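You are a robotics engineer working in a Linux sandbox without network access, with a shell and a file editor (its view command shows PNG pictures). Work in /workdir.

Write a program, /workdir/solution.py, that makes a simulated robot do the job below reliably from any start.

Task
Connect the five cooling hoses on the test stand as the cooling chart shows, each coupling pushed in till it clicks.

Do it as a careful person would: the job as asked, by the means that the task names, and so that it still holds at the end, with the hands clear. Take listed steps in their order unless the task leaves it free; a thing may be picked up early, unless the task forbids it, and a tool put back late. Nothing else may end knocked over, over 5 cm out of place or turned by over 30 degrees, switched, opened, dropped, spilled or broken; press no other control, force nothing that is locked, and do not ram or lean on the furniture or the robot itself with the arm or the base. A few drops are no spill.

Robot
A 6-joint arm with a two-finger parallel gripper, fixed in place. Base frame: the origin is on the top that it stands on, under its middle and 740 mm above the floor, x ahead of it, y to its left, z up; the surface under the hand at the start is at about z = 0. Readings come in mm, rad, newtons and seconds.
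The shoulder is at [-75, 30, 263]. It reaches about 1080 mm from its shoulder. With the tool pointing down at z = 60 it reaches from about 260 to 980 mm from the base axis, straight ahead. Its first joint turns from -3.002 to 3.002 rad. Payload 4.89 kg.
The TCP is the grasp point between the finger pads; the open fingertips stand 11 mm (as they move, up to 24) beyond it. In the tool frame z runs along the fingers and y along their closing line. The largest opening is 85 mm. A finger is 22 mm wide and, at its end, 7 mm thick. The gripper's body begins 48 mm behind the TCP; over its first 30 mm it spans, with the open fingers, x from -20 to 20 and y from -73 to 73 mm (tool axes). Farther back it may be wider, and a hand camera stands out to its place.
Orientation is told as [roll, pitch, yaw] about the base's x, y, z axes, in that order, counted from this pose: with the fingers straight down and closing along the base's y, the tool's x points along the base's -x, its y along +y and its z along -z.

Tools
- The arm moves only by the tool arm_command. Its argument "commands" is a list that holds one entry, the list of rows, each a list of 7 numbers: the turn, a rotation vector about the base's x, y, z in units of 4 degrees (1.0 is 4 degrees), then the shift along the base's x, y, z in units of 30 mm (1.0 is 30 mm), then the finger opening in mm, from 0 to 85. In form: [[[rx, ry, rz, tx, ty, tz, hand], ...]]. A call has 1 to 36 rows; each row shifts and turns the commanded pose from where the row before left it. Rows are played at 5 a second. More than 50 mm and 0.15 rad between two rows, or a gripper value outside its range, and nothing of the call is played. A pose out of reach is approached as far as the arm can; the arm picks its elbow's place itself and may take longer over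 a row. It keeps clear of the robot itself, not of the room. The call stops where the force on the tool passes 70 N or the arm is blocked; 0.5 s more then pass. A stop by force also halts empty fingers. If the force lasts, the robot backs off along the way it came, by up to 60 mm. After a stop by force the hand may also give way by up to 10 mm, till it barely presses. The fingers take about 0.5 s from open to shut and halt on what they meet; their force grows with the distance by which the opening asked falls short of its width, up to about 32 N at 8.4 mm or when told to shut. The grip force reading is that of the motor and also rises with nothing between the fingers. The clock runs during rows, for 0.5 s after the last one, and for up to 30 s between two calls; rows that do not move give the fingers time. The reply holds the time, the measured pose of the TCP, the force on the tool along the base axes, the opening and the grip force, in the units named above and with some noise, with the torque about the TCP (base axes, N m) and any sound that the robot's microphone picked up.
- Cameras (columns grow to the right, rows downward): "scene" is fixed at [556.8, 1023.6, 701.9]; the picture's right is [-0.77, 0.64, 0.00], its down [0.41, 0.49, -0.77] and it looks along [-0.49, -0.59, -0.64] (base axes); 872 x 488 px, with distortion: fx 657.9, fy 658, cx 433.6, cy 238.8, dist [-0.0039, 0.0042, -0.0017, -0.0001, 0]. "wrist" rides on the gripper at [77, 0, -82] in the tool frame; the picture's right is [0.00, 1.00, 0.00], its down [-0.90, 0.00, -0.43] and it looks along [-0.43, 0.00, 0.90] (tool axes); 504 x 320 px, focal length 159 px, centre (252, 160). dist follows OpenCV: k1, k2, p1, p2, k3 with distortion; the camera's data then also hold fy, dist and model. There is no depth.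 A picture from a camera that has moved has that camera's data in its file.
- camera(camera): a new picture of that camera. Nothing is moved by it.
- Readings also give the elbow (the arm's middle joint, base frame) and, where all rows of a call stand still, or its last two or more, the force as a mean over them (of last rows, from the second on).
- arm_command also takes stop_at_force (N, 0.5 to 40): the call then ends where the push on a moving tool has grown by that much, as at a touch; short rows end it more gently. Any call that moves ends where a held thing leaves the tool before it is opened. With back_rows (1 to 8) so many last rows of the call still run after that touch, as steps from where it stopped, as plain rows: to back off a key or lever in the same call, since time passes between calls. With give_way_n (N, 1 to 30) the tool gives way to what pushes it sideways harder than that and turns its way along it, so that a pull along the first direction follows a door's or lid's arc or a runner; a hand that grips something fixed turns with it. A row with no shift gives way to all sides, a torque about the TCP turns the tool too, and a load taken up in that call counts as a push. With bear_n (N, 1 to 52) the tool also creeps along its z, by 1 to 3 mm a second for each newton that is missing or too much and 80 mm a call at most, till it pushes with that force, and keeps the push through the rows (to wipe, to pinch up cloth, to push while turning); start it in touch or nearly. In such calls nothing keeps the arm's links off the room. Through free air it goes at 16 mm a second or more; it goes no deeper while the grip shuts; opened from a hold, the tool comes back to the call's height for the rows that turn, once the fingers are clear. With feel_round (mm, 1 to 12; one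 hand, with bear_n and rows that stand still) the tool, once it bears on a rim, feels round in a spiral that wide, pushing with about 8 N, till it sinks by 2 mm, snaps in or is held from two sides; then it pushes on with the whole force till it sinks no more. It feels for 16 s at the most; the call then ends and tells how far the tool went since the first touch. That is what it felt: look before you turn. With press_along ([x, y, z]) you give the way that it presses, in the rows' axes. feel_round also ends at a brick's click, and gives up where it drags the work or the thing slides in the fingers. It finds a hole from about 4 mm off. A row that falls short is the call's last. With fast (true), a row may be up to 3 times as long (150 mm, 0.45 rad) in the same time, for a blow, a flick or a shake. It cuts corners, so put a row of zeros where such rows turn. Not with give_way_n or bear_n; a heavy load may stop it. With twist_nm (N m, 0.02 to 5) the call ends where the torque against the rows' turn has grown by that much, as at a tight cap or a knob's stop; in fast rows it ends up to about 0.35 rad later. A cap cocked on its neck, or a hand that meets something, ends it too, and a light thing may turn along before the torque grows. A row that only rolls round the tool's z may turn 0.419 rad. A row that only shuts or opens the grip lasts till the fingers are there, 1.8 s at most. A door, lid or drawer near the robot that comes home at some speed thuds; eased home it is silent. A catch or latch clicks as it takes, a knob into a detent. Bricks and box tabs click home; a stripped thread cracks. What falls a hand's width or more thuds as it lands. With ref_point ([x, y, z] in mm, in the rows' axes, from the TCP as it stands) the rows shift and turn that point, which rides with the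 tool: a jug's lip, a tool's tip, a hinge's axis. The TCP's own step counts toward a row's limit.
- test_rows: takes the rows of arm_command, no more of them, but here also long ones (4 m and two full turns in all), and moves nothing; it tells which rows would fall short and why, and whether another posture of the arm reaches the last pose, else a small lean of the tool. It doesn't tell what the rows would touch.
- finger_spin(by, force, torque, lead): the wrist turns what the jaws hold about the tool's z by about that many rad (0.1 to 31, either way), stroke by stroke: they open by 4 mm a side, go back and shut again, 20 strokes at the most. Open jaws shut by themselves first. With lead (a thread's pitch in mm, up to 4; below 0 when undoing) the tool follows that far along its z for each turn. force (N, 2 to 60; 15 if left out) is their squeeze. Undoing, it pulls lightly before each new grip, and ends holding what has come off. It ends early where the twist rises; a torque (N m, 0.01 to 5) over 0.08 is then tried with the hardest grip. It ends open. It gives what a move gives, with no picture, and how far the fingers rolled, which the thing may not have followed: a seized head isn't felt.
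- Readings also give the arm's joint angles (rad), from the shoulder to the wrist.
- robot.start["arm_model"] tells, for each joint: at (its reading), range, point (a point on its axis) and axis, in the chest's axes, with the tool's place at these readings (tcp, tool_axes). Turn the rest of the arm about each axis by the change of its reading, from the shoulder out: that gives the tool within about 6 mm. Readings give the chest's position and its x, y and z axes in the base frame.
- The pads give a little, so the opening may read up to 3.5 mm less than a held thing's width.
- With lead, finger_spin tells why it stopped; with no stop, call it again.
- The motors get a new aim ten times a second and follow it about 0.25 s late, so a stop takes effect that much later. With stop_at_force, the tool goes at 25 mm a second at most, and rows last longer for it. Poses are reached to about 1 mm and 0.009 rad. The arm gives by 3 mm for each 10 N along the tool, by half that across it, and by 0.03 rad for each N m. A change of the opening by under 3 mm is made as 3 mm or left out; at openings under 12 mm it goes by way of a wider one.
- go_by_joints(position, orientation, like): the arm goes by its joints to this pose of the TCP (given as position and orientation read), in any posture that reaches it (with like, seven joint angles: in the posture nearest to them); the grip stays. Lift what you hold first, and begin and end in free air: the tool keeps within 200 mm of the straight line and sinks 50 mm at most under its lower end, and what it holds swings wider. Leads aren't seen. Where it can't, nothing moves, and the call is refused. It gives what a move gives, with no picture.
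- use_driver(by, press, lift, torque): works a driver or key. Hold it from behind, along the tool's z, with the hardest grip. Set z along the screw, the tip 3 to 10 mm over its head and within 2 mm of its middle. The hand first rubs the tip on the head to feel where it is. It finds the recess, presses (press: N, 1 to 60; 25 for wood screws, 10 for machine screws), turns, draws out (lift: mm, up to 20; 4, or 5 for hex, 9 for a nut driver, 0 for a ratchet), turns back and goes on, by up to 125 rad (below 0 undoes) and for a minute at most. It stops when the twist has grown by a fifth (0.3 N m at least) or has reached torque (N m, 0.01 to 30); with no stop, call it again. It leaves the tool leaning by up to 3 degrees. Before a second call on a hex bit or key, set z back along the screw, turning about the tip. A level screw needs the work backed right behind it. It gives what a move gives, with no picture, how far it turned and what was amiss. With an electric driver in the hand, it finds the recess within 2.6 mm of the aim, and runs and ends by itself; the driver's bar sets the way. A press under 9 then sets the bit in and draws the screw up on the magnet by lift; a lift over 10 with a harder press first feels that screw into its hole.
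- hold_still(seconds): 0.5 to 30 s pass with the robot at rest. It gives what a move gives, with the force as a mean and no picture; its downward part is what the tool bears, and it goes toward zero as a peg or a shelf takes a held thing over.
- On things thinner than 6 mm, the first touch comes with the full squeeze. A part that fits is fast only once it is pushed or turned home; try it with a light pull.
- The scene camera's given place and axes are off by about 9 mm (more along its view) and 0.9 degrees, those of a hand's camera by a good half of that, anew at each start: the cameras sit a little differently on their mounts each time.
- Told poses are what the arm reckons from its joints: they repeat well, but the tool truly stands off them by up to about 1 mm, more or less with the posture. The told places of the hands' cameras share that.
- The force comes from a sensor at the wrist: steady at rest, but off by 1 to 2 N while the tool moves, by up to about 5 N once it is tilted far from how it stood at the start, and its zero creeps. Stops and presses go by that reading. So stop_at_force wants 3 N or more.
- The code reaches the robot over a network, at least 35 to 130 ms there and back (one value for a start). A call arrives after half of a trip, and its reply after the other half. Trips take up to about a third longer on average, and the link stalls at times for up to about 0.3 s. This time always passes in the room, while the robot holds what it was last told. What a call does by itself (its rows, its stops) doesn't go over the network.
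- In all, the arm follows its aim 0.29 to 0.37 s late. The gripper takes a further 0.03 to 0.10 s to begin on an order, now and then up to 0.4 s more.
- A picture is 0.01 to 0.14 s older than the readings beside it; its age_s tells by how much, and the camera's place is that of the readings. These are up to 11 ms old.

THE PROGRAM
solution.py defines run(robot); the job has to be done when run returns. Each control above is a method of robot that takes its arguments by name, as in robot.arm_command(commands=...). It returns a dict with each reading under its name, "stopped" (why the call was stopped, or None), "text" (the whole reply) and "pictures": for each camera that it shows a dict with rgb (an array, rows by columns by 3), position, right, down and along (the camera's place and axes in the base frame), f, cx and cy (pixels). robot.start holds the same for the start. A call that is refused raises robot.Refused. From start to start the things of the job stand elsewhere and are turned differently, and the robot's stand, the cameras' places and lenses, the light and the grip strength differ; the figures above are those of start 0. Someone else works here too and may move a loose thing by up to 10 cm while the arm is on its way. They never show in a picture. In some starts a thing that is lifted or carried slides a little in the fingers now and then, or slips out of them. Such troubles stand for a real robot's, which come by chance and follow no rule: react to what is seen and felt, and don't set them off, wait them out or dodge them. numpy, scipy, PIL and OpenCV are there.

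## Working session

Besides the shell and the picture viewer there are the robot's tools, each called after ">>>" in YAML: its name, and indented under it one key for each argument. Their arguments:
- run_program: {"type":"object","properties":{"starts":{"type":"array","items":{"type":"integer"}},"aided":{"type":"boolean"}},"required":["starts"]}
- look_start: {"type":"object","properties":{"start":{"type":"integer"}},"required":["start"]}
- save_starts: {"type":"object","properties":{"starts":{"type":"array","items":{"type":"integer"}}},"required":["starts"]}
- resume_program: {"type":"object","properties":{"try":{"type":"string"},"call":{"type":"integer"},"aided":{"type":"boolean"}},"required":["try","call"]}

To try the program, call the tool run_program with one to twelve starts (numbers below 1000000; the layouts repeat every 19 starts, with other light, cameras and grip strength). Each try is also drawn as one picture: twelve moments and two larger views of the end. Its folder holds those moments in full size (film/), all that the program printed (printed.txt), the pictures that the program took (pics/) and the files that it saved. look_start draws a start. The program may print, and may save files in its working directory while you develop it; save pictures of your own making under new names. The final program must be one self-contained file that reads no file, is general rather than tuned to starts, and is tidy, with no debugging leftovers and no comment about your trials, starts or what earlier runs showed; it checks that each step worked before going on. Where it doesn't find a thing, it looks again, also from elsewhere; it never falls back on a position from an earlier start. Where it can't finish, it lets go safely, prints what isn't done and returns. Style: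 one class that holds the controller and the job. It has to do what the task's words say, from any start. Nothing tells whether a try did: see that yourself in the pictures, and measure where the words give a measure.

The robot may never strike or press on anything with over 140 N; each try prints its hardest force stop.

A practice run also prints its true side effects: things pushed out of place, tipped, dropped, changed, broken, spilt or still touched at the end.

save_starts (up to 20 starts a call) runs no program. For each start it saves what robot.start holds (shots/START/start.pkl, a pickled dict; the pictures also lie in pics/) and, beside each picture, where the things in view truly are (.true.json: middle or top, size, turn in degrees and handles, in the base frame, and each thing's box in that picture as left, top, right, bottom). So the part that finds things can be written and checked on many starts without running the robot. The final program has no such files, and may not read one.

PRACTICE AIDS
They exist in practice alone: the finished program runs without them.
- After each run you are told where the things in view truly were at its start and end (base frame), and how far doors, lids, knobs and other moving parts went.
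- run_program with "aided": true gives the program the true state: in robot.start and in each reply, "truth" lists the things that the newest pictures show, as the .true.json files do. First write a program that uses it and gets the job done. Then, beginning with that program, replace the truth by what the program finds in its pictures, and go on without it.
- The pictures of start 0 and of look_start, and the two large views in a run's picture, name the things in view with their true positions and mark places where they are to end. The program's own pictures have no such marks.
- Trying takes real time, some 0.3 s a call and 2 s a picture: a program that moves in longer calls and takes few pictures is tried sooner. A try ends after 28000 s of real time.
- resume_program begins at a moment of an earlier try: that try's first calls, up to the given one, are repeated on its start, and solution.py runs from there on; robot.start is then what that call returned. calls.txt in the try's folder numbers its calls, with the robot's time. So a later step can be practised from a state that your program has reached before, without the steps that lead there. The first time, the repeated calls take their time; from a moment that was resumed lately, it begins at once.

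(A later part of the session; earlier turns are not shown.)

```bash
cd /workdir && sed -n 850,1150p solution.py; grep -n -B1 '# -------' solution.py; cat build.sh
```

```text
    def chart_astray(self):
        """Whether the chart stands well away from where it was found."""
        if self.chart_home is None:
            return False
        self.find_chart()
        now, home = self.chart_points([self.chart, self.chart_home], CHART_MIDDLE)
        return np.linalg.norm(now - home) > 40

    def put_chart_back(self):
        """Slides the chart back, as far as the upper arm leaves room for it, if it had to be moved far."""
        for _ in range(3):
            if not self.chart_astray():
                return
            way = self.chart_home - self.chart
            way[2] = (way[2] + np.pi) % (2 * np.pi) - np.pi
            self.slide_chart([self.chart + share * way for share in (0.75, 0.6, 0.9, 0.45)])
            self.mind_shoulder()
        if self.chart_astray():
            print("The chart is not back in its place.")

    # ---------------------------------------------------------------- finding hoses and couplings

    def balance_white(self, views):
        """Takes the hand camera's colour cast from the white labels on the stand."""
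        spots = self.world(lattice(np.add.outer(PORT_S, np.arange(-14, 15, 7)).ravel(), [-29.5, -19.5], [45]))
        rgb = np.vstack([self.sample(view, view.rgb * view.free[..., None], spots) for view in views])
        rgb = rgb[(rgb.max(1) < 250) & (rgb.min(1) > 20)]
        if len(rgb) > 20:
            rgb = rgb[rgb.min(1) >= np.percentile(rgb.min(1), 60)]
            self.balance = np.median(rgb[:, 1:2] / rgb, axis=0).astype(np.float32)

    def find_edge(self, views):
        """Finds the bench's front edge, where its warm tone gives way to the floor."""
        across = np.arange(-70.0, -330.0, -2.0)
        spots = self.world(lattice(across, np.arange(0, 420, 10), [0])[:, [1, 0, 2]]).reshape(len(across), -1, 3)
        floor, seen = np.zeros((2, len(across)))
        for view in views:
            rgb, free = self.sample(view, view.rgb * self.balance, spots), self.sample(view, view.free, spots) > 0.99
            floor += (free & (rgb[..., 2] > 0.97 * rgb[..., 1])).sum(1)
            seen += free.sum(1)
        beyond = np.cumsum(((2 * floor - seen) / np.maximum(seen, 10))[::-1])[::-1]
        self.edge = across[np.argmax(beyond)] if beyond.max() > 3 else BENCH[2]

    @staticmethod
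    def box_depth(origin, rays, box):
        """The depth at which each ray enters a box; infinite where it misses."""
        rays = np.where(np.abs(rays) < 1e-6, 1e-6, rays)
        low, high = [(np.float32(box[k::2] - origin)) / rays for k in (0, 1)]
        enter, leave = np.minimum(low, high), np.maximum(low, high)
        enter = np.maximum(np.maximum(enter[..., 0], enter[..., 1]), enter[..., 2])
        leave = np.minimum(np.minimum(leave[..., 0], leave[..., 1]), leave[..., 2])
        return np.where((enter < leave) & (enter > 0), enter, np.inf)

    def backdrop(self, view):
        """How far each pixel sees, whether it would show the bare bench, and whether it would show a block."""
        columns, rows = np.meshgrid(*[np.arange(size) for size in view.free.shape[::-1]])
        pixels = (np.dstack([columns, rows]) - view.centre) / view.focal
        view.rays = np.float32(np.dstack([pixels, np.ones_like(rows)]) @ view.rotation.T)
        origin, rays = self.on_stand(view.position), view.rays @ np.float32(self.stand.rotation)
        parts = [self.box_depth(origin, rays, box) for box in STAND_BOXES]
        fixed = parts + [self.box_depth(view.position, view.rays, box) for box in (*MOUNT_BOXES, COLUMN_BOX)]
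        fixed += [self.box_depth(origin, rays, (PORT_S[k] - 7, PORT_S[k] + 7, -7, 7, 45, 68)) for k in self.plugged]
        if self.chart is not None:
            frame = self.chart_axes(self.chart)
            eye = (view.position - (*self.chart[:2], 4)) @ frame
            fixed.append(self.box_depth(eye, view.rays @ np.float32(frame), CHART_BOX))
        depth = np.min(fixed, axis=0)
        bench = np.isfinite(self.box_depth(origin, rays, (*BENCH[:2], self.edge, BENCH[3], -1, 0))) & np.isinf(depth)
        blocks = np.isfinite(np.min([parts[k] for k in WARM_PARTS], axis=0))
        charted = np.isfinite(fixed[-1]) & (self.chart is not None)
        grow = np.ones((5, 5), np.uint8)
        return (np.float32(np.minimum(depth, 5000)), cv2.erode(np.float32(bench), grow),
                cv2.dilate(np.float32(blocks), grow), cv2.dilate(np.float32(charted), grow))

    def classify(self, view):
        """Works out how much each pixel looks like each hose and like brass, and where the backdrop does too."""
        if view.maps is not None:
            return
        view.depth, bench, blocks, charted = self.backdrop(view)
        rgb = cv2.GaussianBlur(view.rgb * np.float32(self.balance), (0, 0), 0.6)
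        total = rgb.sum(2) + 15
        redness, warmth = (rgb[..., 0] - rgb[..., 1]) / total, (rgb[..., 1] - rgb[..., 2]) / total
        bare = (bench * view.free > 0) & (warmth > 0.02) & (warmth < 0.11)
        level, tint = (np.median(total[bare]), np.median(warmth[bare])) if bare.sum() > 500 else (380, 0.06)
        light = total / level
        warm = ramp(warmth - 0.6 * np.maximum(redness - 0.1, 0), 0.10, 0.17) * ramp(redness, -0.10, -0.05)
        maps = {"blue": ramp(-warmth - 0.5 * redness, 0.10, 0.22),
                "yellow": warm * ramp(warmth - redness + 0.1 * np.clip(light - 0.9, 0, 0.5), 0.135, 0.185),
                "green": ramp(-redness, 0.05, 0.17) * ramp(warmth, 0.03, 0.08),
                "white": (ramp(tint - warmth + 0.02 * np.clip(light - 1, 0, 1), 0.022, 0.045) * ramp(light, 0.7, 1.0)
                          * ramp(warmth, -0.05, -0.03) * ramp(-np.abs(redness), -0.08, -0.05)),
                "red": ramp(redness - 2 * np.abs(warmth), 0.04, 0.20)}
        maps["white"] *= 1 - cv2.dilate(maps["blue"], np.ones((5, 5)))
        brass = warm * ramp(redness - warmth - 0.04 * np.minimum(light - 1, 0), -0.225, -0.175)
        view.maps = np.float32(np.dstack([maps[colour] for colour in COLOURS] + [brass]))
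        view.glare = np.float32(ramp(light, 1.35, 1.6))
        vague = {"white": 1 - bench, "yellow": np.maximum(blocks, charted), "red": np.maximum(blocks / 2, charted)}
        view.vague = np.dstack([vague.get(colour, charted) for colour in COLOURS] + [vague["yellow"]])

    def carve(self, views, points):
        """For each point and colour, how well all the pictures agree that there is something of that colour."""
        votes, weights, witnesses = np.zeros((3, len(points), BRASS + 1), np.float32)
        for view in views:
            self.classify(view)
            depth = (points - view.position) @ view.rotation[:, 2]
            free, limit = self.sample(view, np.dstack([view.free, view.depth]), points).T
            seen = np.flatnonzero((free > 0.99) & (depth < limit + 3) & (depth > 60))
            if len(seen):
                maps, vague = self.sample(view, view.maps, points[seen]), self.sample(view, view.vague, points[seen])
                covered = (maps * (1 - vague)).max(1, keepdims=True) * (1 - maps)
                weight = (1 - 0.7 * vague * maps) * (1 - 0.7 * covered)
                votes[seen] += weight * np.log(0.95 * maps + 0.05)
                weights[seen] += weight
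                witnesses[seen] += maps * (1 - vague)
        return np.exp(votes / np.maximum(weights, 1e-3)) * ramp(weights, 0.3, 0.6), witnesses

    def hull(self, views, box=BENCH):
        """Carves a grid over a box of the stand frame."""
        ranges = [np.arange(low, high, VOXEL) + VOXEL / 2 for low, high in zip(box[::2], box[1::2])]
        points = np.float32(self.world(lattice(*ranges)))
        shape = tuple(len(values) for values in ranges)
        agree, witnesses = np.zeros((2, len(points), BRASS + 1), np.float32)
        hinted = np.zeros(len(points), np.float32)
        for view in views:
            self.classify(view)
            hinted += self.sample(view, view.maps.max(2) * view.free, points)
        chosen = np.flatnonzero(hinted > 1.0)
        agree[chosen], witnesses[chosen] = self.carve(views, points[chosen])
        return Record(points=points.reshape(shape + (3,)), agree=agree.reshape(shape + (-1,)),
                      sure=(agree * ramp(witnesses, 0.9, 1.5)).reshape(shape + (-1,)))

    def patch(self, view, colour, centre, axis):
        """The pixels round a coupling: their rays, what they show and how far they may be trusted."""
        self.classify(view)
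        channel = COLOURS.index(colour)
        middle, depth = self.project(view, centre + 9 * axis)
        if depth < 60:
            return None
        size = np.linalg.norm(centre + 9 * axis - view.position) / depth * 46 * view.focal / depth
        window = tuple(slice(max(int(at - size), 0), max(int(at + size), 0)) for at in middle[::-1])
        rays, blur = unit(view.rays[window].reshape(-1, 3)), 1.2 * depth / view.focal
        near = np.max(self.cover(view.position, rays, centre, axis, blur, grow=5.0), axis=0) > 0.5
        near &= view.free[window].ravel() > 0.99
        hidden = near & (view.depth[window].ravel() < depth - 8)
        near &= ~hidden
        if near.sum() < max(30, 3 * hidden.sum()):
            return None
        maps, vague, glare = view.maps[window], view.vague[window], view.glare[window]
        own, pale = maps[..., channel], [COLOURS.index(name) for name in ("yellow", "white") if name != colour]
        on_bench = 1 - vague[..., COLOURS.index("white")]
        washed_out = glare * np.maximum((maps * (1 - vague))[..., pale].max(2), on_bench * (1 - own))
        metal = np.maximum(maps[..., BRASS] * (1 - own), washed_out)
        body = ndimage.grey_closing(np.minimum(own + metal, 1), 4)
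        foreign = np.delete(maps * (1 - vague), [channel, BRASS], axis=2).max(2)
        doubt = np.maximum(own * vague[..., channel], metal * vague[..., BRASS])
        shine = glare * (own if colour in ("white", "yellow") else 0)
        layers = {"own": own, "metal": body - own if colour != "yellow" else metal, "body": body, "shine": shine,
                  "doubt": doubt, "trust": 1 - 0.8 * foreign * (1 - maps[..., BRASS])}
        return Record(origin=view.position, rays=rays[near], blur=blur,
                      **{name: layer.ravel()[near] for name, layer in layers.items()})

    @staticmethod
    def cover(origin, rays, centre, axis, blur, grow=0.0):
        """How much of each ray's pixel the hose's stub, the sleeve, the nut and the stem each fill."""
        offset = origin - centre
        cosine = rays @ axis
        sine = np.sqrt(np.maximum(1 - cosine ** 2, 1e-3))
        miss = np.abs(rays @ np.cross(axis, offset)) / sine
        along = offset @ axis + cosine * (cosine * (offset @ axis) - rays @ offset) / sine ** 2
        shares = []
        for start, end, radius in (STUB, SLEEVE, NUT, STEM):
            slack = np.sqrt(np.maximum((radius + grow) ** 2 - miss ** 2, 0)) * np.abs(cosine)
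            start -= 10 * (start == STUB[0] and not grow)
            inside = np.minimum(along - start, end + 2.5 * grow * (end == STEM[1]) + grow - along) * sine + slack
            shares.append(ramp(radius + grow - miss, -blur, blur) * ramp(inside, -blur, blur))
        return shares

    def compare(self, patch, centre, axis):
        """What a coupling would show against what the patch shows: (drawn, seen, weight) for plastic, brass, both."""
        stub, sleeve, nut, stem = self.cover(patch.origin, patch.rays, centre, axis, patch.blur)
        plastic, metal = np.minimum(stub + sleeve, 1), np.minimum(nut + stem, 1)
        body = np.maximum(np.maximum(stub, stem), np.minimum(sleeve + nut, 1))
        plastic = plastic if (patch.origin - centre) @ axis < NUT[0] else body - metal
        plastic = np.clip(plastic, 0, body)
        metal = body - plastic
        weight = patch.trust * (1 - 0.85 * patch.doubt * (1 - body)) * (1 - 0.5 * patch.shine * metal)
        return np.array([[plastic, metal, body], [patch.own, patch.metal, patch.body], [weight, weight / 2, weight]])

    @staticmethod
    def descend(misses, count, steps=7):
        """Least squares from zero for values in mm, by damped Gauss-Newton steps of limited length."""
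        values = np.zeros(count)
        now = misses(values)
        for _ in range(steps):
            slopes = np.array([(misses(values + step) - now) / 0.3 for step in np.eye(count) * 0.3])
            step = -np.linalg.solve(slopes @ slopes.T + 0.02 * np.eye(count), slopes @ now)
            tries = [values + step * min(share, 3 / max(np.abs(step).max(), 1e-6)) for share in (0.4, 1.0, 2.0)]
            results = [misses(trial) for trial in tries]
            best = int(np.argmin([result @ result for result in results]))
            if results[best] @ results[best] > 0.999 * (now @ now):
                break
            values, now = tries[best], results[best]
        return values

    def matches(self, patches, centre, axis):
        """From 0 to 1: how well a coupling's plastic, its brass and its outline each match the patches."""
        drawn, seen, weight = np.concatenate([self.compare(patch, centre, axis) for patch in patches], axis=2)
        shared = (weight * np.minimum(drawn, seen)).sum(1)
        scores = shared / np.maximum((weight * np.maximum(drawn, seen)).sum(1), 20)
        scores[1] = shared[1] / max((weight[1] * drawn[1]).sum(), 20)
        return scores

    @staticmethod
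    def clearances(centre, axis):
        """How high the sleeve's end, the nut's end and the tip of a coupling are over the bench."""
        level = np.hypot(axis[0], axis[1])
        return centre[2] + axis[2] * np.array([SLEEVE[0], NUT[1], STEM[1] - 3.5]) - (7.5 * level, 7.5 * level, 3.5)

    def fit_coupling(self, views, colour, centre, axis, rounds=2):
        """Fits a coupling's place and direction to the pictures that show it best."""
        def placed(values):
            return centre + values[:3] - 6 * frame @ values[3:] / 20, unit(axis + frame @ values[3:] / 20)

        def misses(values):
            drawn, seen, weight = np.concatenate([self.compare(patch, *placed(values)) for patch in patches], axis=2)
            sunk = np.minimum(self.clearances(*placed(values)), 0)
            return np.concatenate([((drawn - seen) * weight).ravel(), 3 * sunk])

        score = 0.0
        for _ in range(rounds):
            patches = [self.patch(view, colour, centre, axis) for view in views]
            patches = sorted(filter(None, patches), key=lambda patch: patch.blur)[:4]
            if len(patches) < 2:
                return Record(colour=colour, centre=centre, axis=axis, score=0.0)
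            frame = axes(axis, np.cross(axis, (0.3, 0.2, 1)))[:, :2]
            centre, axis = placed(self.descend(misses, 5))
            score = float(self.matches(patches, centre, axis).prod() ** (2 / 3))
            if score < 0.2:
                break
        return Record(colour=colour, centre=centre, axis=axis, score=score)

    def guesses(self, hull, colour):
        """Likely (centre, axis) of couplings in a hull: a thick piece of the colour, brass ahead, hose behind."""
        channel = COLOURS.index(colour)
        own, brass = [ndimage.gaussian_filter((hull.agree[..., k] + hull.sure[..., k]) / 2, 0.9, mode="constant")
                      for k in (channel, BRASS)]
        rank = own * ndimage.maximum_filter(brass, 9) * (ndimage.maximum_filter(
            np.maximum(hull.sure[..., channel], hull.sure[..., BRASS]), 9) > 0.6)
        cells = np.argwhere(rank > 0.04)
        cells = cells[np.argsort(-rank[tuple(cells.T)])[:3000]]
        count = np.arange(300) + 0.5
        ways = heading(count * 2.39996, np.arcsin(count / 150 - 1))

        def along(volume, distance):
            spots = cells[:, None] + ways * distance / VOXEL
            return ndimage.map_coordinates(volume, spots.reshape(-1, 3).T, order=1).reshape(spots.shape[:2])

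        if not len(cells):
            return []
        thick, behind = own[tuple(cells.T)][:, None] * along(brass, 16) * (1.05 - along(own, 17)), along(own, -16)
        by_stem, by_hose = thick * (along(brass, 27) + 0.1) * (behind + 0.05), thick * behind * along(own, -30)
        centres, found = np.float64(hull.points[tuple(cells.T)]), []
        for fits in [by_stem] * 7 + [by_hose] * 3:
            cell, way = np.unravel_index(np.argmax(fits), fits.shape)
            centre, axis = centres[cell], self.stand.rotation @ ways[way]
            if fits[cell, way] > 0.002 and all(np.linalg.norm(centre - a) > 9 or axis @ b < 0.85 for a, b in found):
                found.append((centre, axis))
            fits[np.ix_(np.linalg.norm(centres - centre, axis=1) < 20, ways @ ways[way] > -0.2)] = 0
        return found

    def buried(self, end):
        """Whether a supposed coupling would lie inside the stand or the chart."""
        spots = end.centre + np.outer([-4, 6, 16], end.axis)
        solids = [(self.on_stand(spots), box) for box in STAND_BOXES]
        if self.chart is not None:
            solids.append(((spots - (*self.chart[:2], 4)) @ self.chart_axes(self.chart), CHART_BOX))
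        return any(np.linalg.norm(points - np.clip(points, box[::2], box[1::2]), axis=1).min() < 3
                   for points, box in solids)

    def couplings(self, views, hull, colours):
        """The loose couplings of these hoses that the pictures show, the surest first."""
        taken = [self.port(number) + UP * height for number in self.plugged for height in (7, SEATED)]
        found = [self.fit_coupling(views, colour, centre, axis) for colour in colours
                 for centre, axis in self.guesses(hull, colour)
                 if all(np.linalg.norm(centre - spot) > 14 for spot in taken)]
        kept = []
        for end in sorted(found, key=lambda end: -end.score):
            spots = [end.centre, end.centre + 16 * end.axis]
            rivals = [other for other in kept if other.colour == end.colour]
            if (end.score > 0.33 and not self.buried(end) and len(rivals) < max(len(self.open_ports(end.colour)), 1)
                    and all(np.linalg.norm(end.centre - other.centre) > 45 for other in rivals)
                    and not (taken and spatial.distance.cdist(spots, taken).min() < 12)):
                end.centre, end.axis = self.settled(end.centre, end.axis, np.zeros(3))
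                kept.append(end)
                taken += spots
        return kept

    @staticmethod
    def hose_line(hull, colour):
        """Points along the middle of a hose, as far as the hull shows it."""
197-
198:    # ---------------------------------------------------------------- the arm
--
458-
459:    # ---------------------------------------------------------------- what is in the way
--
517-        return np.vstack([self.solids(), self.loose_things(but), self.arches(but)])
518:    # ---------------------------------------------------------------- pictures
--
591-
592:    # ---------------------------------------------------------------- finding the stand
--
686-
687:    # ---------------------------------------------------------------- the chart
--
755-
756:    # ---------------------------------------------------------------- keeping the shoulder off the chart
--
870-
871:    # ---------------------------------------------------------------- finding hoses and couplings
--
1214-
1215:    # ---------------------------------------------------------------- taking a coupling
--
1341-
1342:    # ---------------------------------------------------------------- pushing a coupling into the open
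--
1421-
1422:    # ---------------------------------------------------------------- bringing it to its port
--
1583-
1584:    # ---------------------------------------------------------------- plugging it in
--
1649-
1650:    # ---------------------------------------------------------------- the job
#!/bin/bash
cd /workdir
cat src/*.py > dev/core.py
if [ "$1" = final ]; then grep -v '#DBG' dev/core.py > solution.py; else cat dev/core.py dev/wrap.py > solution.py; fi
python3 -m py_compile solution.py && rm -rf __pycache__
```

```bash
cd /workdir && echo >> src/10_arm.py && ./build.sh final && diff solution.py dev/final_022.py; cp solution.py dev/final_023.py
```

```text
518d517
< 
```

>>> run_program:
  starts: [312,313,314,315,316,317,318,330,321,322,323,329]

```text
start 312: the program ran to its end; ended at 800 s after 612 calls; force stops 0; side effects: none; picture: runs/023_start312/film.png
truly, at the start (base frame, mm): blue hose middle [461.0, -73.0, 6.0]; blue coupling middle [290.0, -9.0, 7.0], turned 83.0 degrees; blue coupling middle [637.0, -118.0, 7.0], turned -143.0 degrees; yellow hose middle [383.0, -382.0, 4.0]; yellow coupling middle [226.0, -382.0, 7.0], turned -176.0 degrees; yellow coupling middle [541.0, -381.0, 7.0], turned -179.0 degrees; green hose middle [375.0, -90.0, 4.0]; green coupling middle [196.0, -122.0, 7.0], turned -157.0 degrees; green coupling middle [556.0, -90.0, 7.0], turned 119.0 degrees; white hose middle [413.0, -362.0, 6.0]; white coupling middle [269.0, -397.0, 8.0], turned 28.0 degrees; white coupling middle [558.0, -338.0, 7.0], turned -163.0 degrees; red hose middle [338.0, -317.0, 4.0]; red coupling middle [161.0, -364.0, 7.0], turned -153.0 degrees; red coupling middle [516.0, -283.0, 7.0], turned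 -153.0 degrees
truly, at the end (base frame, mm): blue hose middle [316.0, -193.0, 148.0]; blue coupling middle [243.0, -201.0, 55.0], turned 77.0 degrees; blue coupling middle [389.0, -201.0, 55.0], turned -83.0 degrees; yellow hose middle [248.0, -197.0, 138.0]; yellow coupling middle [201.0, -201.0, 55.0], turned 133.0 degrees; yellow coupling middle [295.0, -201.0, 55.0], turned -77.0 degrees; green hose middle [411.0, -194.0, 148.0]; green coupling middle [337.0, -201.0, 55.0], turned 72.0 degrees; green coupling middle [483.0, -201.0, 55.0], turned -75.0 degrees; white hose middle [545.0, -199.0, 134.0]; white coupling middle [525.0, -201.0, 55.0], turned -175.0 degrees; white coupling middle [577.0, -201.0, 55.0], turned -86.0 degrees; red hose middle [529.0, -195.0, 142.0]; red coupling middle [431.0, -200.0, 55.0], turned 77.0 degrees; red coupling middle [619.0, -201.0, 55.0], turned -90.0 degrees; cooling chart middle [433.0, 77.0, 133.0], turned -8.0 degrees
Setback: the green coupling did not click into LOWER OUT
Setback: the white coupling slipped out of the fingers
All five hoses are connected.

start 313: the program ran to its end; ended at 631 s after 489 calls; force stops 0; side effects: none; picture: runs/023_start313/film.png
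truly, at the start (base frame, mm): blue hose middle [386.0, -124.0, 4.0]; blue coupling middle [203.0, -130.0, 7.0], turned -172.0 degrees; blue coupling middle [568.0, -119.0, 7.0], turned -173.0 degrees; yellow hose middle [350.0, -370.0, 4.0]; yellow coupling middle [193.0, -368.0, 7.0], turned -171.0 degrees; yellow coupling middle [507.0, -378.0, 7.0], turned 175.0 degrees; green hose middle [449.0, -95.0, 4.0]; green coupling middle [267.0, -96.0, 7.0], turned -172.0 degrees; green coupling middle [632.0, -94.0, 7.0], turned -168.0 degrees; white hose middle [432.0, -356.0, 4.0]; white coupling middle [284.0, -346.0, 7.0], turned 174.0 degrees; white coupling middle [578.0, -368.0, 7.0], turned 176.0 degrees; red hose middle [409.0, -290.0, 4.0]; red coupling middle [227.0, -294.0, 7.0], turned -171.0 degrees; red coupling middle [592.0, -285.0, 7.0], turned -175.0 degrees; cooling chart middle [534.0, 80.0, 133.0], turned -11.0 degrees
truly, at the end (base frame, mm): blue hose middle [317.0, -198.0, 148.0]; blue coupling middle [243.0, -201.0, 55.0], turned 88.0 degrees; blue coupling middle [389.0, -201.0, 55.0], turned -86.0 degrees; yellow hose middle [254.0, -201.0, 138.0]; yellow coupling middle [201.0, -201.0, 55.0], turned 74.0 degrees; yellow coupling middle [295.0, -201.0, 55.0], turned -115.0 degrees; green hose middle [410.0, -193.0, 148.0]; green coupling middle [337.0, -201.0, 55.0], turned 67.0 degrees; green coupling middle [483.0, -201.0, 55.0], turned -82.0 degrees; white hose middle [547.0, -198.0, 135.0]; white coupling middle [525.0, -201.0, 55.0], turned 124.0 degrees; white coupling middle [577.0, -201.0, 55.0], turned -70.0 degrees; red hose middle [529.0, -195.0, 142.0]; red coupling middle [431.0, -201.0, 55.0], turned 70.0 degrees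; red coupling middle [619.0, -201.0, 55.0], turned -66.0 degrees; cooling chart middle [534.0, 80.0, 133.0], turned -11.0 degrees
All five hoses are connected.

start 314: the program ran to its end; ended at 868 s after 622 calls; force stops 0; side effects: none; picture: runs/023_start314/film.png
truly, at the start (base frame, mm): blue hose middle [462.0, -128.0, 4.0]; blue coupling middle [280.0, -132.0, 7.0], turned -173.0 degrees; blue coupling middle [645.0, -125.0, 7.0], turned -174.0 degrees; yellow hose middle [545.0, -363.0, 7.0]; yellow coupling middle [395.0, -411.0, 7.0], turned -69.0 degrees; yellow coupling middle [695.0, -314.0, 7.0], turned 108.0 degrees; green hose middle [373.0, -65.0, 4.0]; green coupling middle [192.0, -43.0, 7.0], turned -179.0 degrees; green coupling middle [554.0, -87.0, 7.0], turned -176.0 degrees; white hose middle [435.0, -360.0, 4.0]; white coupling middle [291.0, -330.0, 7.0], turned -148.0 degrees; white coupling middle [571.0, -415.0, 7.0], turned -117.0 degrees; red hose middle [389.0, -314.0, 4.0]; red coupling middle [207.0, -301.0, 7.0], turned -179.0 degrees; red coupling middle [571.0, -311.0, 7.0], turned -162.0 degrees; cooling chart middle [490.0, 90.0, 133.0], turned 14.0 degrees
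truly, at the end (base frame, mm): blue hose middle [314.0, -198.0, 148.0]; blue coupling middle [243.0, -201.0, 55.0], turned -64.0 degrees; blue coupling middle [389.0, -201.0, 55.0], turned 41.0 degrees; yellow hose middle [253.0, -195.0, 139.0]; yellow coupling middle [201.0, -201.0, 55.0], turned 24.0 degrees; yellow coupling middle [295.0, -201.0, 55.0], turned -62.0 degrees; green hose middle [411.0, -190.0, 147.0]; green coupling middle [337.0, -201.0, 55.0], turned 74.0 degrees; green coupling middle [483.0, -201.0, 55.0], turned -81.0 degrees; white hose middle [560.0, -199.0, 134.0]; white coupling middle [525.0, -201.0, 55.0], turned 81.0 degrees; white coupling middle [577.0, -201.0, 55.0], turned -145.0 degrees; red hose middle [527.0, -194.0, 142.0]; red coupling middle [431.0, -201.0, 55.0], turned 83.0 degrees; red coupling middle [619.0, -201.0, 55.0], turned -81.0 degrees; cooling chart middle [490.0, 90.0, 133.0], turned 14.0 degrees
Setback: the blue coupling did not click into WATER FLOW
All five hoses are connected.

start 315: the program ran to its end; ended at 692 s after 481 calls; force stops 0; side effects: none; picture: runs/023_start315/film.png
truly, at the start (base frame, mm): blue hose middle [366.0, -119.0, 4.0]; blue coupling middle [548.0, -119.0, 7.0], turned -175.0 degrees; yellow hose middle [495.0, -367.0, 6.0]; yellow coupling middle [338.0, -356.0, 9.0], turned -63.0 degrees; yellow coupling middle [653.0, -369.0, 7.0], turned 135.0 degrees; green hose middle [517.0, -95.0, 4.0]; green coupling middle [335.0, -75.0, 7.0], turned -178.0 degrees; green coupling middle [698.0, -115.0, 7.0], turned -175.0 degrees; white hose middle [349.0, -366.0, 4.0]; white coupling middle [203.0, -385.0, 7.0], turned -171.0 degrees; white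 coupling middle [495.0, -343.0, 7.0], turned -59.0 degrees; red hose middle [416.0, -304.0, 4.0]; red coupling middle [236.0, -330.0, 7.0], turned -165.0 degrees; red coupling middle [597.0, -278.0, 7.0], turned -168.0 degrees; cooling chart middle [444.0, 109.0, 133.0], turned -16.0 degrees
truly, at the end (base frame, mm): blue hose middle [318.0, -195.0, 148.0]; blue coupling middle [243.0, -201.0, 55.0], turned 71.0 degrees; blue coupling middle [389.0, -201.0, 55.0], turned -86.0 degrees; yellow hose middle [247.0, -200.0, 138.0]; yellow coupling middle [201.0, -201.0, 55.0], turned 159.0 degrees; yellow coupling middle [295.0, -201.0, 55.0], turned -82.0 degrees; green hose middle [411.0, -191.0, 148.0]; green coupling middle [337.0, -201.0, 55.0], turned 49.0 degrees; green coupling middle [483.0, -201.0, 55.0], turned -81.0 degrees; white hose middle [547.0, -198.0, 135.0]; white coupling middle [525.0, -201.0, 55.0], turned 142.0 degrees; white coupling middle [577.0, -201.0, 55.0], turned -82.0 degrees; red hose middle [529.0, -195.0, 142.0]; red coupling middle [431.0, -201.0, 55.0], turned 82.0 degrees; red coupling middle [619.0, -201.0, 55.0], turned -72.0 degrees
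All five hoses are connected.

start 316: the program ran to its end; ended at 643 s after 478 calls; force stops 0; side effects: none; picture: runs/023_start316/film.png
truly, at the start (base frame, mm): blue hose middle [380.0, -122.0, 4.0]; blue coupling middle [198.0, -120.0, 7.0], turned -175.0 degrees; blue coupling middle [563.0, -125.0, 7.0], turned -175.0 degrees; yellow hose middle [355.0, -352.0, 4.0]; yellow coupling middle [202.0, -315.0, 7.0], turned -161.0 degrees; yellow coupling middle [506.0, -396.0, 7.0], turned -172.0 degrees; green hose middle [371.0, -66.0, 4.0]; green coupling middle [188.0, -68.0, 7.0], turned -172.0 degrees; green coupling middle [553.0, -64.0, 7.0], turned -168.0 degrees; white hose middle [352.0, -340.0, 8.0]; white coupling middle [212.0, -386.0, 8.0], turned 109.0 degrees; white coupling middle [497.0, -316.0, 7.0], turned -83.0 degrees; red hose middle [492.0, -307.0, 4.0]; red coupling middle [309.0, -301.0, 7.0], turned -177.0 degrees; red coupling middle [674.0, -314.0, 7.0], turned -178.0 degrees; cooling chart middle [548.0, 77.0, 133.0], turned -6.0 degrees
truly, at the end (base frame, mm): blue hose middle [317.0, -196.0, 148.0]; blue coupling middle [243.0, -201.0, 55.0], turned 78.0 degrees; blue coupling middle [389.0, -201.0, 55.0], turned -90.0 degrees; yellow hose middle [249.0, -200.0, 139.0]; yellow coupling middle [201.0, -201.0, 56.0], turned 149.0 degrees; yellow coupling middle [295.0, -201.0, 55.0], turned -81.0 degrees; green hose middle [410.0, -193.0, 148.0]; green coupling middle [337.0, -201.0, 55.0], turned 98.0 degrees; green coupling middle [483.0, -201.0, 55.0], turned -82.0 degrees; white hose middle [557.0, -201.0, 134.0]; white coupling middle [525.0, -201.0, 55.0], turned 139.0 degrees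; white coupling middle [577.0, -201.0, 55.0], turned 166.0 degrees; red hose middle [529.0, -196.0, 142.0]; red coupling middle [431.0, -201.0, 55.0], turned 81.0 degrees; red coupling middle [619.0, -201.0, 55.0], turned -84.0 degrees; cooling chart middle [548.0, 77.0, 133.0], turned -6.0 degrees
All five hoses are connected.

start 317: the program ran to its end; ended at 719 s after 532 calls; force stops 0; side effects: none; picture: runs/023_start317/film.png
truly, at the start (base frame, mm): blue hose middle [427.0, -125.0, 4.0]; blue coupling middle [245.0, -130.0, 7.0], turned -172.0 degrees; blue coupling middle [610.0, -120.0, 7.0], turned -173.0 degrees; yellow hose middle [392.0, -379.0, 4.0]; yellow coupling middle [234.0, -387.0, 7.0], turned -145.0 degrees; yellow coupling middle [549.0, -371.0, 7.0], turned -144.0 degrees; green hose middle [427.0, -86.0, 4.0]; green coupling middle [244.0, -90.0, 7.0], turned -171.0 degrees; green coupling middle [609.0, -82.0, 7.0], turned -168.0 degrees; white hose middle [455.0, -335.0, 4.0]; white coupling middle [308.0, -334.0, 7.0], turned -91.0 degrees; white coupling middle [603.0, -337.0, 7.0], turned -88.0 degrees; red hose middle [454.0, -281.0, 4.0]; red coupling middle [272.0, -288.0, 7.0], turned -170.0 degrees; red coupling middle [637.0, -273.0, 7.0], turned -174.0 degrees; cooling chart middle [374.0, 96.0, 133.0], turned 13.0 degrees
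truly, at the end (base frame, mm): blue hose middle [317.0, -195.0, 148.0]; blue coupling middle [243.0, -201.0, 55.0], turned 85.0 degrees; blue coupling middle [389.0, -201.0, 55.0], turned -91.0 degrees; yellow hose middle [248.0, -199.0, 138.0]; yellow coupling middle [201.0, -201.0, 55.0], turned 141.0 degrees; yellow coupling middle [295.0, -201.0, 55.0], turned -82.0 degrees; green hose middle [410.0, -192.0, 148.0]; green coupling middle [337.0, -201.0, 56.0], turned 65.0 degrees; green coupling middle [483.0, -201.0, 55.0], turned -70.0 degrees; white hose middle [548.0, -198.0, 135.0]; white coupling middle [525.0, -201.0, 55.0], turned 144.0 degrees; white coupling middle [577.0, -201.0, 55.0], turned -83.0 degrees; red hose middle [528.0, -195.0, 142.0]; red coupling middle [431.0, -201.0, 55.0], turned 73.0 degrees; red coupling middle [619.0, -201.0, 55.0], turned -51.0 degrees; cooling chart middle [392.0, 98.0, 133.0], turned 7.0 degrees
All five hoses are connected.

start 318: the program ran to its end; ended at 650 s after 485 calls; force stops 0; side effects: none; picture: runs/023_start318/film.png
truly, at the start (base frame, mm): blue hose middle [389.0, -84.0, 7.0]; blue coupling middle [212.0, -118.0, 7.0], turned -85.0 degrees; blue coupling middle [554.0, -9.0, 7.0], turned 120.0 degrees; yellow hose middle [319.0, -336.0, 4.0]; yellow coupling middle [163.0, -313.0, 7.0], turned -177.0 degrees; yellow coupling middle [475.0, -359.0, 7.0], turned -173.0 degrees; green hose middle [504.0, -112.0, 4.0]; green coupling middle [327.0, -70.0, 7.0], turned 169.0 degrees; green coupling middle [682.0, -153.0, 7.0], turned 170.0 degrees; white hose middle [412.0, -302.0, 5.0]; white coupling middle [266.0, -286.0, 8.0], turned 86.0 degrees; white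 coupling middle [555.0, -339.0, 7.0], turned -107.0 degrees; red hose middle [417.0, -284.0, 4.0]; red coupling middle [235.0, -273.0, 7.0], turned -178.0 degrees; red coupling middle [599.0, -294.0, 7.0], turned 176.0 degrees; cooling chart middle [432.0, 141.0, 133.0], turned -8.0 degrees
truly, at the end (base frame, mm): blue hose middle [314.0, -193.0, 149.0]; blue coupling middle [243.0, -201.0, 56.0], turned 25.0 degrees; blue coupling middle [389.0, -201.0, 55.0], turned -24.0 degrees; yellow hose middle [248.0, -199.0, 139.0]; yellow coupling middle [201.0, -201.0, 55.0], turned 145.0 degrees; yellow coupling middle [295.0, -201.0, 55.0], turned -77.0 degrees; green hose middle [415.0, -195.0, 148.0]; green coupling middle [337.0, -201.0, 55.0], turned 80.0 degrees; green coupling middle [483.0, -201.0, 55.0], turned -78.0 degrees; white hose middle [548.0, -201.0, 135.0]; white coupling middle [525.0, -201.0, 56.0], turned -172.0 degrees; white coupling middle [577.0, -201.0, 55.0], turned -141.0 degrees; red hose middle [525.0, -197.0, 143.0]; red coupling middle [431.0, -201.0, 55.0], turned 72.0 degrees; red coupling middle [619.0, -201.0, 55.0], turned -72.0 degrees
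All five hoses are connected.

start 330: the program ran to its end; ended at 681 s after 488 calls; force stops 0; side effects: none; picture: runs/023_start330/film.png
truly, at the start (base frame, mm): blue hose middle [406.0, -129.0, 4.0]; blue coupling middle [223.0, -132.0, 7.0], turned -173.0 degrees; blue coupling middle [588.0, -125.0, 7.0], turned -174.0 degrees; yellow hose middle [468.0, -286.0, 18.0]; yellow coupling middle [329.0, -225.0, 57.0], turned 150.0 degrees; yellow coupling middle [613.0, -342.0, 7.0], turned 164.0 degrees; green hose middle [505.0, -109.0, 4.0]; green coupling middle [323.0, -103.0, 7.0], turned -174.0 degrees; green coupling middle [688.0, -114.0, 7.0], turned -170.0 degrees; white hose middle [289.0, -306.0, 4.0]; white coupling middle [146.0, -271.0, 7.0], turned -157.0 degrees; white coupling middle [433.0, -339.0, 7.0], turned -160.0 degrees; red hose middle [391.0, -296.0, 8.0]; red coupling middle [225.0, -366.0, 8.0], turned 119.0 degrees; red coupling middle [570.0, -275.0, 7.0], turned -91.0 degrees
truly, at the end (base frame, mm): blue hose middle [317.0, -195.0, 148.0]; blue coupling middle [243.0, -201.0, 55.0], turned 94.0 degrees; blue coupling middle [389.0, -201.0, 55.0], turned -86.0 degrees; yellow hose middle [248.0, -199.0, 138.0]; yellow coupling middle [201.0, -201.0, 55.0], turned 137.0 degrees; yellow coupling middle [295.0, -201.0, 55.0], turned -84.0 degrees; green hose middle [410.0, -191.0, 147.0]; green coupling middle [337.0, -201.0, 55.0], turned 73.0 degrees; green coupling middle [483.0, -201.0, 55.0], turned -82.0 degrees; white hose middle [547.0, -200.0, 134.0]; white coupling middle [525.0, -201.0, 55.0], turned 143.0 degrees; white coupling middle [577.0, -201.0, 55.0], turned -81.0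 degrees; red hose middle [528.0, -196.0, 141.0]; red coupling middle [431.0, -201.0, 55.0], turned 140.0 degrees; red coupling middle [619.0, -201.0, 55.0], turned -141.0 degrees
All five hoses are connected.

start 321: the program ran to its end; ended at 740 s after 538 calls; force stops 0; side effects: none; picture: runs/023_start321/film.png
truly, at the start (base frame, mm): blue hose middle [395.0, -119.0, 4.0]; blue coupling middle [213.0, -122.0, 7.0], turned -173.0 degrees; blue coupling middle [578.0, -116.0, 7.0], turned -174.0 degrees; yellow hose middle [377.0, -376.0, 4.0]; yellow coupling middle [220.0, -370.0, 7.0], turned -150.0 degrees; yellow coupling middle [534.0, -381.0, 7.0], turned -149.0 degrees; green hose middle [393.0, -51.0, 4.0]; green coupling middle [211.0, -37.0, 7.0], turned -177.0 degrees; green coupling middle [575.0, -66.0, 7.0], turned -173.0 degrees; white hose middle [494.0, -359.0, 4.0]; white coupling middle [347.0, -347.0, 7.0], turned -94.0 degrees; white coupling middle [641.0, -371.0, 7.0], turned -92.0 degrees; red hose middle [437.0, -300.0, 4.0]; red coupling middle [256.0, -276.0, 7.0], turned 180.0 degrees; red coupling middle [618.0, -325.0, 7.0], turned 176.0 degrees; cooling chart middle [410.0, 114.0, 133.0], turned 2.0 degrees
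truly, at the end (base frame, mm): blue hose middle [317.0, -197.0, 148.0]; blue coupling middle [243.0, -201.0, 55.0], turned 81.0 degrees; blue coupling middle [389.0, -201.0, 55.0], turned -86.0 degrees; yellow hose middle [254.0, -199.0, 138.0]; yellow coupling middle [201.0, -201.0, 55.0], turned 81.0 degrees; yellow coupling middle [295.0, -201.0, 55.0], turned -135.0 degrees; green hose middle [410.0, -192.0, 147.0]; green coupling middle [337.0, -201.0, 55.0], turned 65.0 degrees; green coupling middle [483.0, -201.0, 55.0], turned -82.0 degrees; white hose middle [561.0, -199.0, 134.0]; white coupling middle [525.0, -201.0, 55.0], turned 68.0 degrees; white coupling middle [577.0, -201.0, 55.0], turned -131.0 degrees; red hose middle [526.0, -194.0, 142.0]; red coupling middle [431.0, -201.0, 55.0], turned 86.0 degrees; red coupling middle [619.0, -201.0, 55.0], turned -82.0 degrees; cooling chart middle [436.0, 122.0, 133.0], turned 1.0 degrees
Setback: the blue coupling slipped out of the fingers
All five hoses are connected.

start 322: the program ran to its end; ended at 738 s after 514 calls; force stops 0; side effects: none; picture: runs/023_start322/film.png
truly, at the start (base frame, mm): blue hose middle [436.0, -82.0, 4.0]; blue coupling middle [258.0, -42.0, 7.0], turned 173.0 degrees; blue coupling middle [614.0, -122.0, 7.0], turned 173.0 degrees; yellow hose middle [409.0, -380.0, 4.0]; yellow coupling middle [252.0, -372.0, 7.0], turned -150.0 degrees; yellow coupling middle [567.0, -388.0, 7.0], turned -150.0 degrees; green hose middle [369.0, -136.0, 4.0]; green coupling middle [187.0, -132.0, 7.0], turned -174.0 degrees; green coupling middle [552.0, -141.0, 7.0], turned -170.0 degrees; white hose middle [334.0, -351.0, 4.0]; white coupling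 middle [187.0, -358.0, 7.0], turned -86.0 degrees; white coupling middle [482.0, -343.0, 7.0], turned -84.0 degrees; red hose middle [416.0, -316.0, 4.0]; red coupling middle [233.0, -314.0, 7.0], turned -173.0 degrees; red coupling middle [598.0, -317.0, 7.0], turned -177.0 degrees; cooling chart middle [476.0, 110.0, 133.0], turned 5.0 degrees
truly, at the end (base frame, mm): blue hose middle [316.0, -192.0, 148.0]; blue coupling middle [243.0, -201.0, 55.0], turned 78.0 degrees; blue coupling middle [389.0, -201.0, 55.0], turned -84.0 degrees; yellow hose middle [248.0, -198.0, 138.0]; yellow coupling middle [201.0, -201.0, 55.0], turned 142.0 degrees; yellow coupling middle [295.0, -201.0, 55.0], turned -84.0 degrees; green hose middle [411.0, -194.0, 148.0]; green coupling middle [337.0, -201.0, 56.0], turned 75.0 degrees; green coupling middle [483.0, -201.0, 55.0], turned -80.0 degrees; white hose middle [547.0, -198.0, 135.0]; white coupling middle [525.0, -201.0, 55.0], turned 141.0 degrees; white coupling middle [577.0, -201.0, 55.0], turned -82.0 degrees; red hose middle [526.0, -194.0, 142.0]; red coupling middle [431.0, -201.0, 55.0], turned 75.0 degrees; red coupling middle [619.0, -201.0, 55.0], turned -81.0 degrees
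All five hoses are connected.

start 323: the program ran to its end; ended at 839 s after 558 calls; force stops 0; side effects: none; picture: runs/023_start323/film.png
truly, at the start (base frame, mm): blue hose middle [222.0, 350.0, 4.0]; blue coupling middle [323.0, 500.0, 7.0], turned 33.0 degrees; blue coupling middle [132.0, 191.0, 7.0], turned 55.0 degrees; yellow hose middle [137.0, 539.0, 4.0]; yellow coupling middle [246.0, 654.0, 7.0], turned 65.0 degrees; yellow coupling middle [30.0, 424.0, 7.0], turned 63.0 degrees; green hose middle [145.0, 294.0, 6.0]; green coupling middle [313.0, 359.0, 7.0], turned 106.0 degrees; green coupling middle [3.0, 184.0, 7.0], turned -43.0 degrees; white hose middle [-28.0, 470.0, 4.0]; white coupling middle [91.0, 556.0, 7.0], turned 119.0 degrees; white coupling middle [-148.0, 383.0, 7.0], turned 122.0 degrees; red hose middle [48.0, 465.0, 4.0]; red coupling middle [169.0, 602.0, 7.0], turned 56.0 degrees; red coupling middle [-72.0, 328.0, 7.0], turned 51.0 degrees; cooling chart middle [429.0, 314.0, 133.0], turned -142.0 degrees
truly, at the end (base frame, mm): blue hose middle [200.0, 477.0, 148.0]; blue coupling middle [252.0, 536.0, 55.0], turned -54.0 degrees; blue coupling middle [149.0, 432.0, 55.0], turned 156.0 degrees; yellow hose middle [248.0, 526.0, 138.0]; yellow coupling middle [282.0, 566.0, 55.0], turned -53.0 degrees; yellow coupling middle [215.0, 499.0, 55.0], turned 106.0 degrees; green hose middle [137.0, 409.0, 148.0]; green coupling middle [185.0, 470.0, 55.0], turned -117.0 degrees; green coupling middle [82.0, 366.0, 55.0], turned -158.0 degrees; white hose middle [42.0, 318.0, 134.0]; white coupling middle [53.0, 337.0, 55.0], turned -1.0 degrees; white coupling middle [15.0, 299.0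, 55.0], turned 144.0 degrees; red hose middle [55.0, 331.0, 143.0]; red coupling middle [119.0, 403.0, 55.0], turned -53.0 degrees; red coupling middle [-14.0, 270.0, 56.0], turned 151.0 degrees
All five hoses are connected.

start 329: the program ran to its end; ended at 735 s after 495 calls; force stops 0; side effects: none; picture: runs/023_start329/film.png
truly, at the start (base frame, mm): blue hose middle [238.0, 345.0, 4.0]; blue coupling middle [330.0, 502.0, 7.0], turned 61.0 degrees; blue coupling middle [146.0, 187.0, 7.0], turned 62.0 degrees; yellow hose middle [14.0, 435.0, 9.0]; yellow coupling middle [149.0, 516.0, 17.0], turned -58.0 degrees; yellow coupling middle [-126.0, 363.0, 7.0], turned 118.0 degrees; green hose middle [109.0, 296.0, 4.0]; green coupling middle [239.0, 424.0, 7.0], turned 55.0 degrees; green coupling middle [-32.0, 181.0, 7.0], turned 39.0 degrees; white hose middle [35.0, 509.0, 4.0]; white coupling middle [142.0, 610.0, 7.0], turned 50.0 degrees; white coupling middle [-73.0, 408.0, 7.0], turned 50.0 degrees; red hose middle [109.0, 513.0, 4.0]; red coupling middle [242.0, 633.0, 7.0], turned 13.0 degrees; red coupling middle [-7.0, 373.0, 7.0], turned 32.0 degrees; cooling chart middle [446.0, 285.0, 133.0], turned -132.0 degrees
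truly, at the end (base frame, mm): blue hose middle [202.0, 475.0, 148.0]; blue coupling middle [252.0, 536.0, 55.0], turned -45.0 degrees; blue coupling middle [148.0, 433.0, 56.0], turned 137.0 degrees; yellow hose middle [252.0, 530.0, 138.0]; yellow coupling middle [282.0, 565.0, 55.0], turned 50.0 degrees; yellow coupling middle [215.0, 499.0, 55.0], turned 84.0 degrees; green hose middle [137.0, 407.0, 147.0]; green coupling middle [185.0, 469.0, 55.0], turned -46.0 degrees; green coupling middle [82.0, 366.0, 55.0], turned 140.0 degrees; white hose middle [41.0, 317.0, 135.0]; white coupling middle [52.0, 337.0, 55.0], turned 0.0 degrees; white coupling middle [16.0, 300.0, 55.0], turned 143.0 degrees; red hose middle [52.0, 333.0, 141.0]; red coupling middle [119.0, 403.0, 55.0], turned -1.0 degrees; red coupling middle [-14.0, 270.0, 55.0], turned 89.0 degrees
All five hoses are connected.
```

View /workdir/runs/023_start323/film.png

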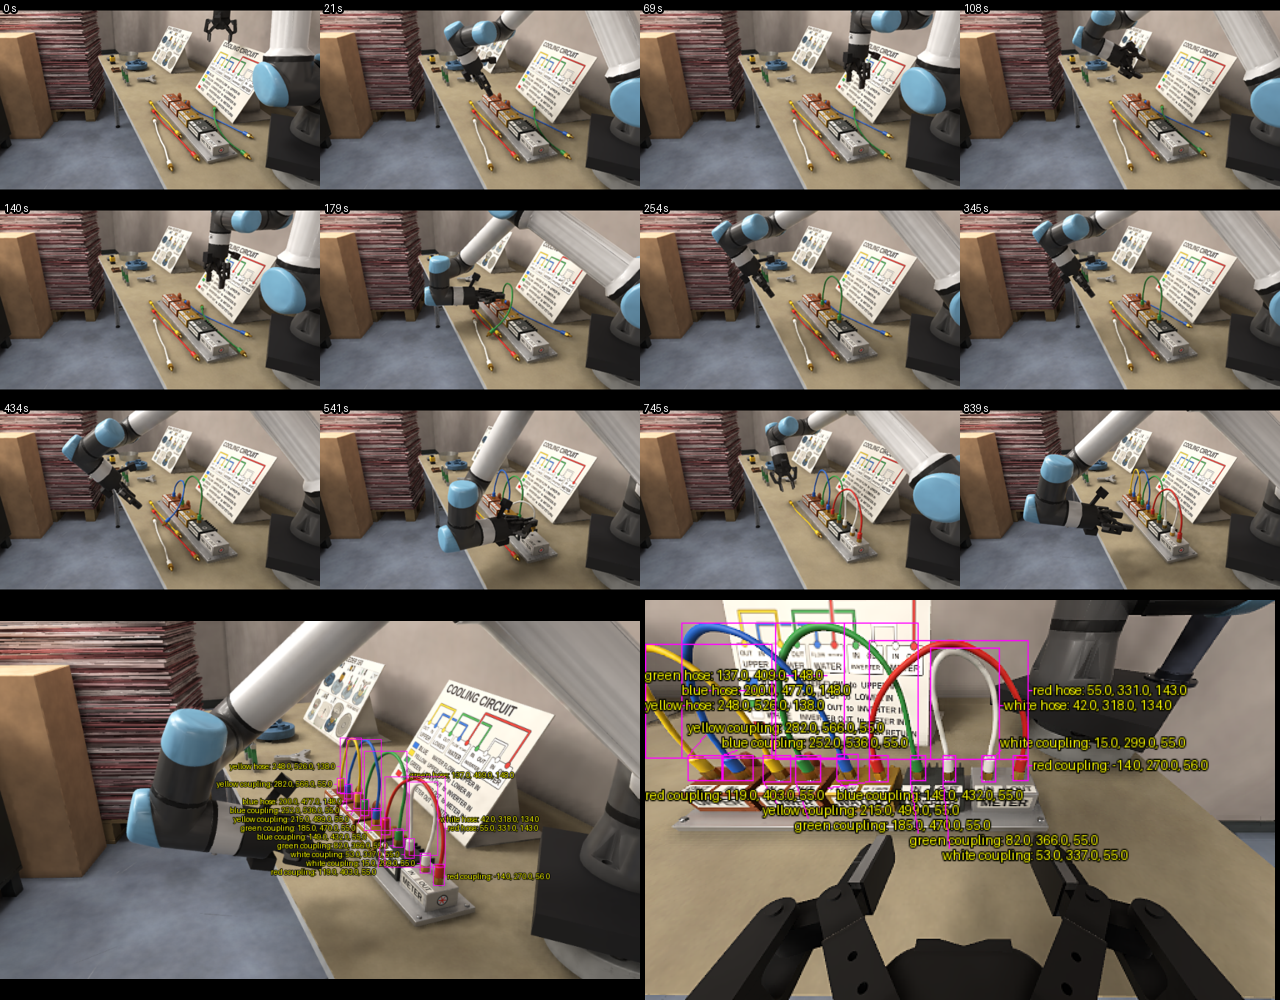

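View /workdir/runs/023_start321/film.png

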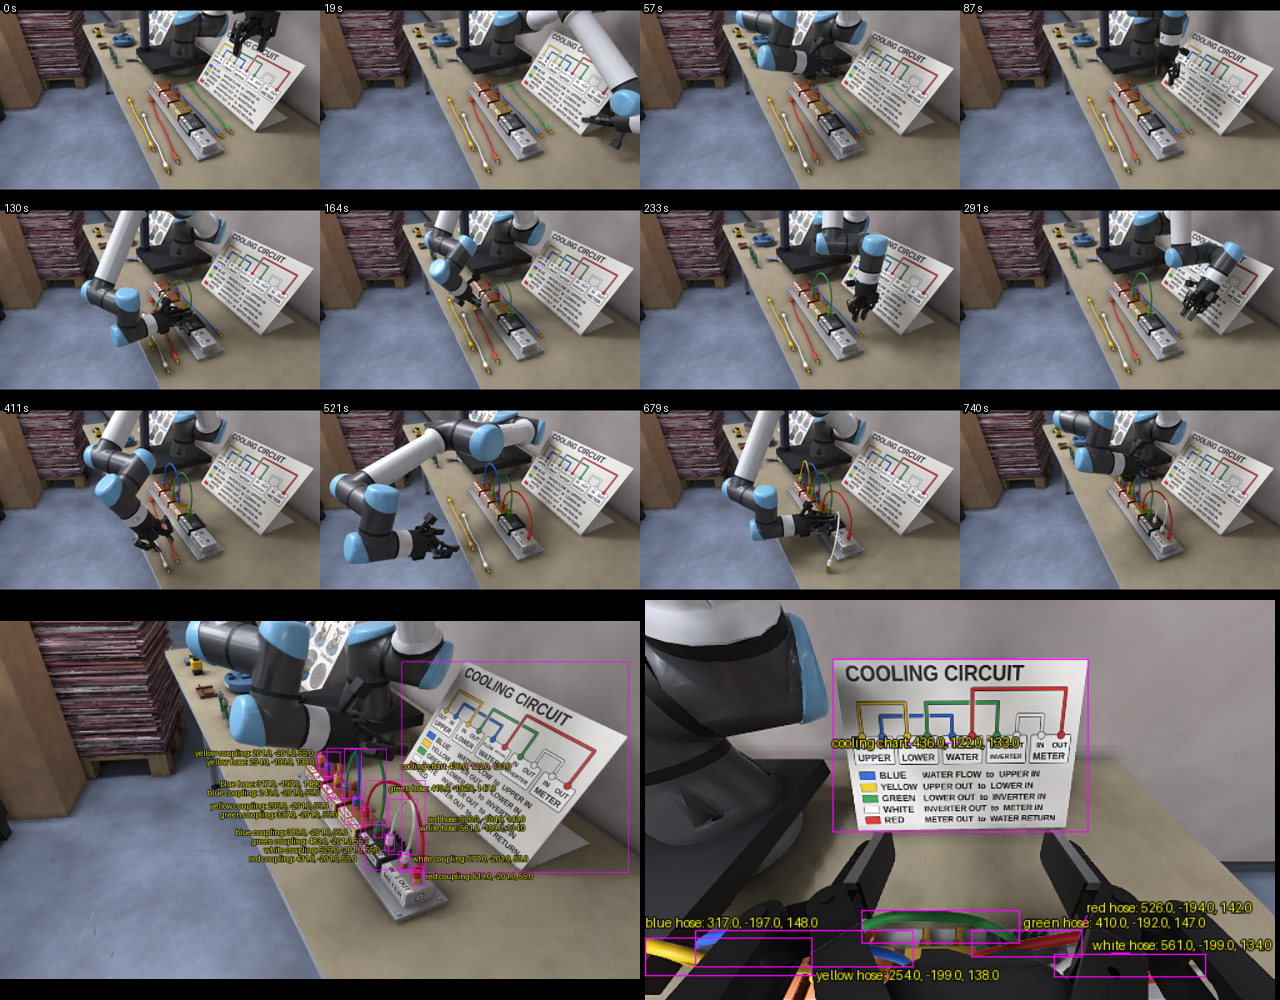

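```bash
cd /workdir && cmp solution.py runs/023_start329/solution.py && echo same; grep -H Setback runs/02[23]_start*/printed.txt; grep -l 'All five' runs/02[23]_start*/printed.txt | wc -l; grep -H Setback runs/018_start*/printed.txt
```

```text
same
runs/022_start300/printed.txt:Setback: the red coupling slipped out of the fingers
runs/022_start304/printed.txt:Setback: no room to take the blue coupling
runs/022_start305/printed.txt:Setback: the white coupling slipped out of the fingers
runs/022_start310/printed.txt:Setback: the fingers stopped 4 mm short of the blue coupling
runs/022_start310/printed.txt:Setback: the green coupling slipped out of the fingers
runs/023_start312/printed.txt:Setback: the green coupling did not click into LOWER OUT
runs/023_start312/printed.txt:Setback: the white coupling slipped out of the fingers
runs/023_start314/printed.txt:Setback: the blue coupling did not click into WATER FLOW
runs/023_start321/printed.txt:Setback: the blue coupling slipped out of the fingers
23
runs/018_start209/printed.txt:Setback: no room to take the blue coupling
```

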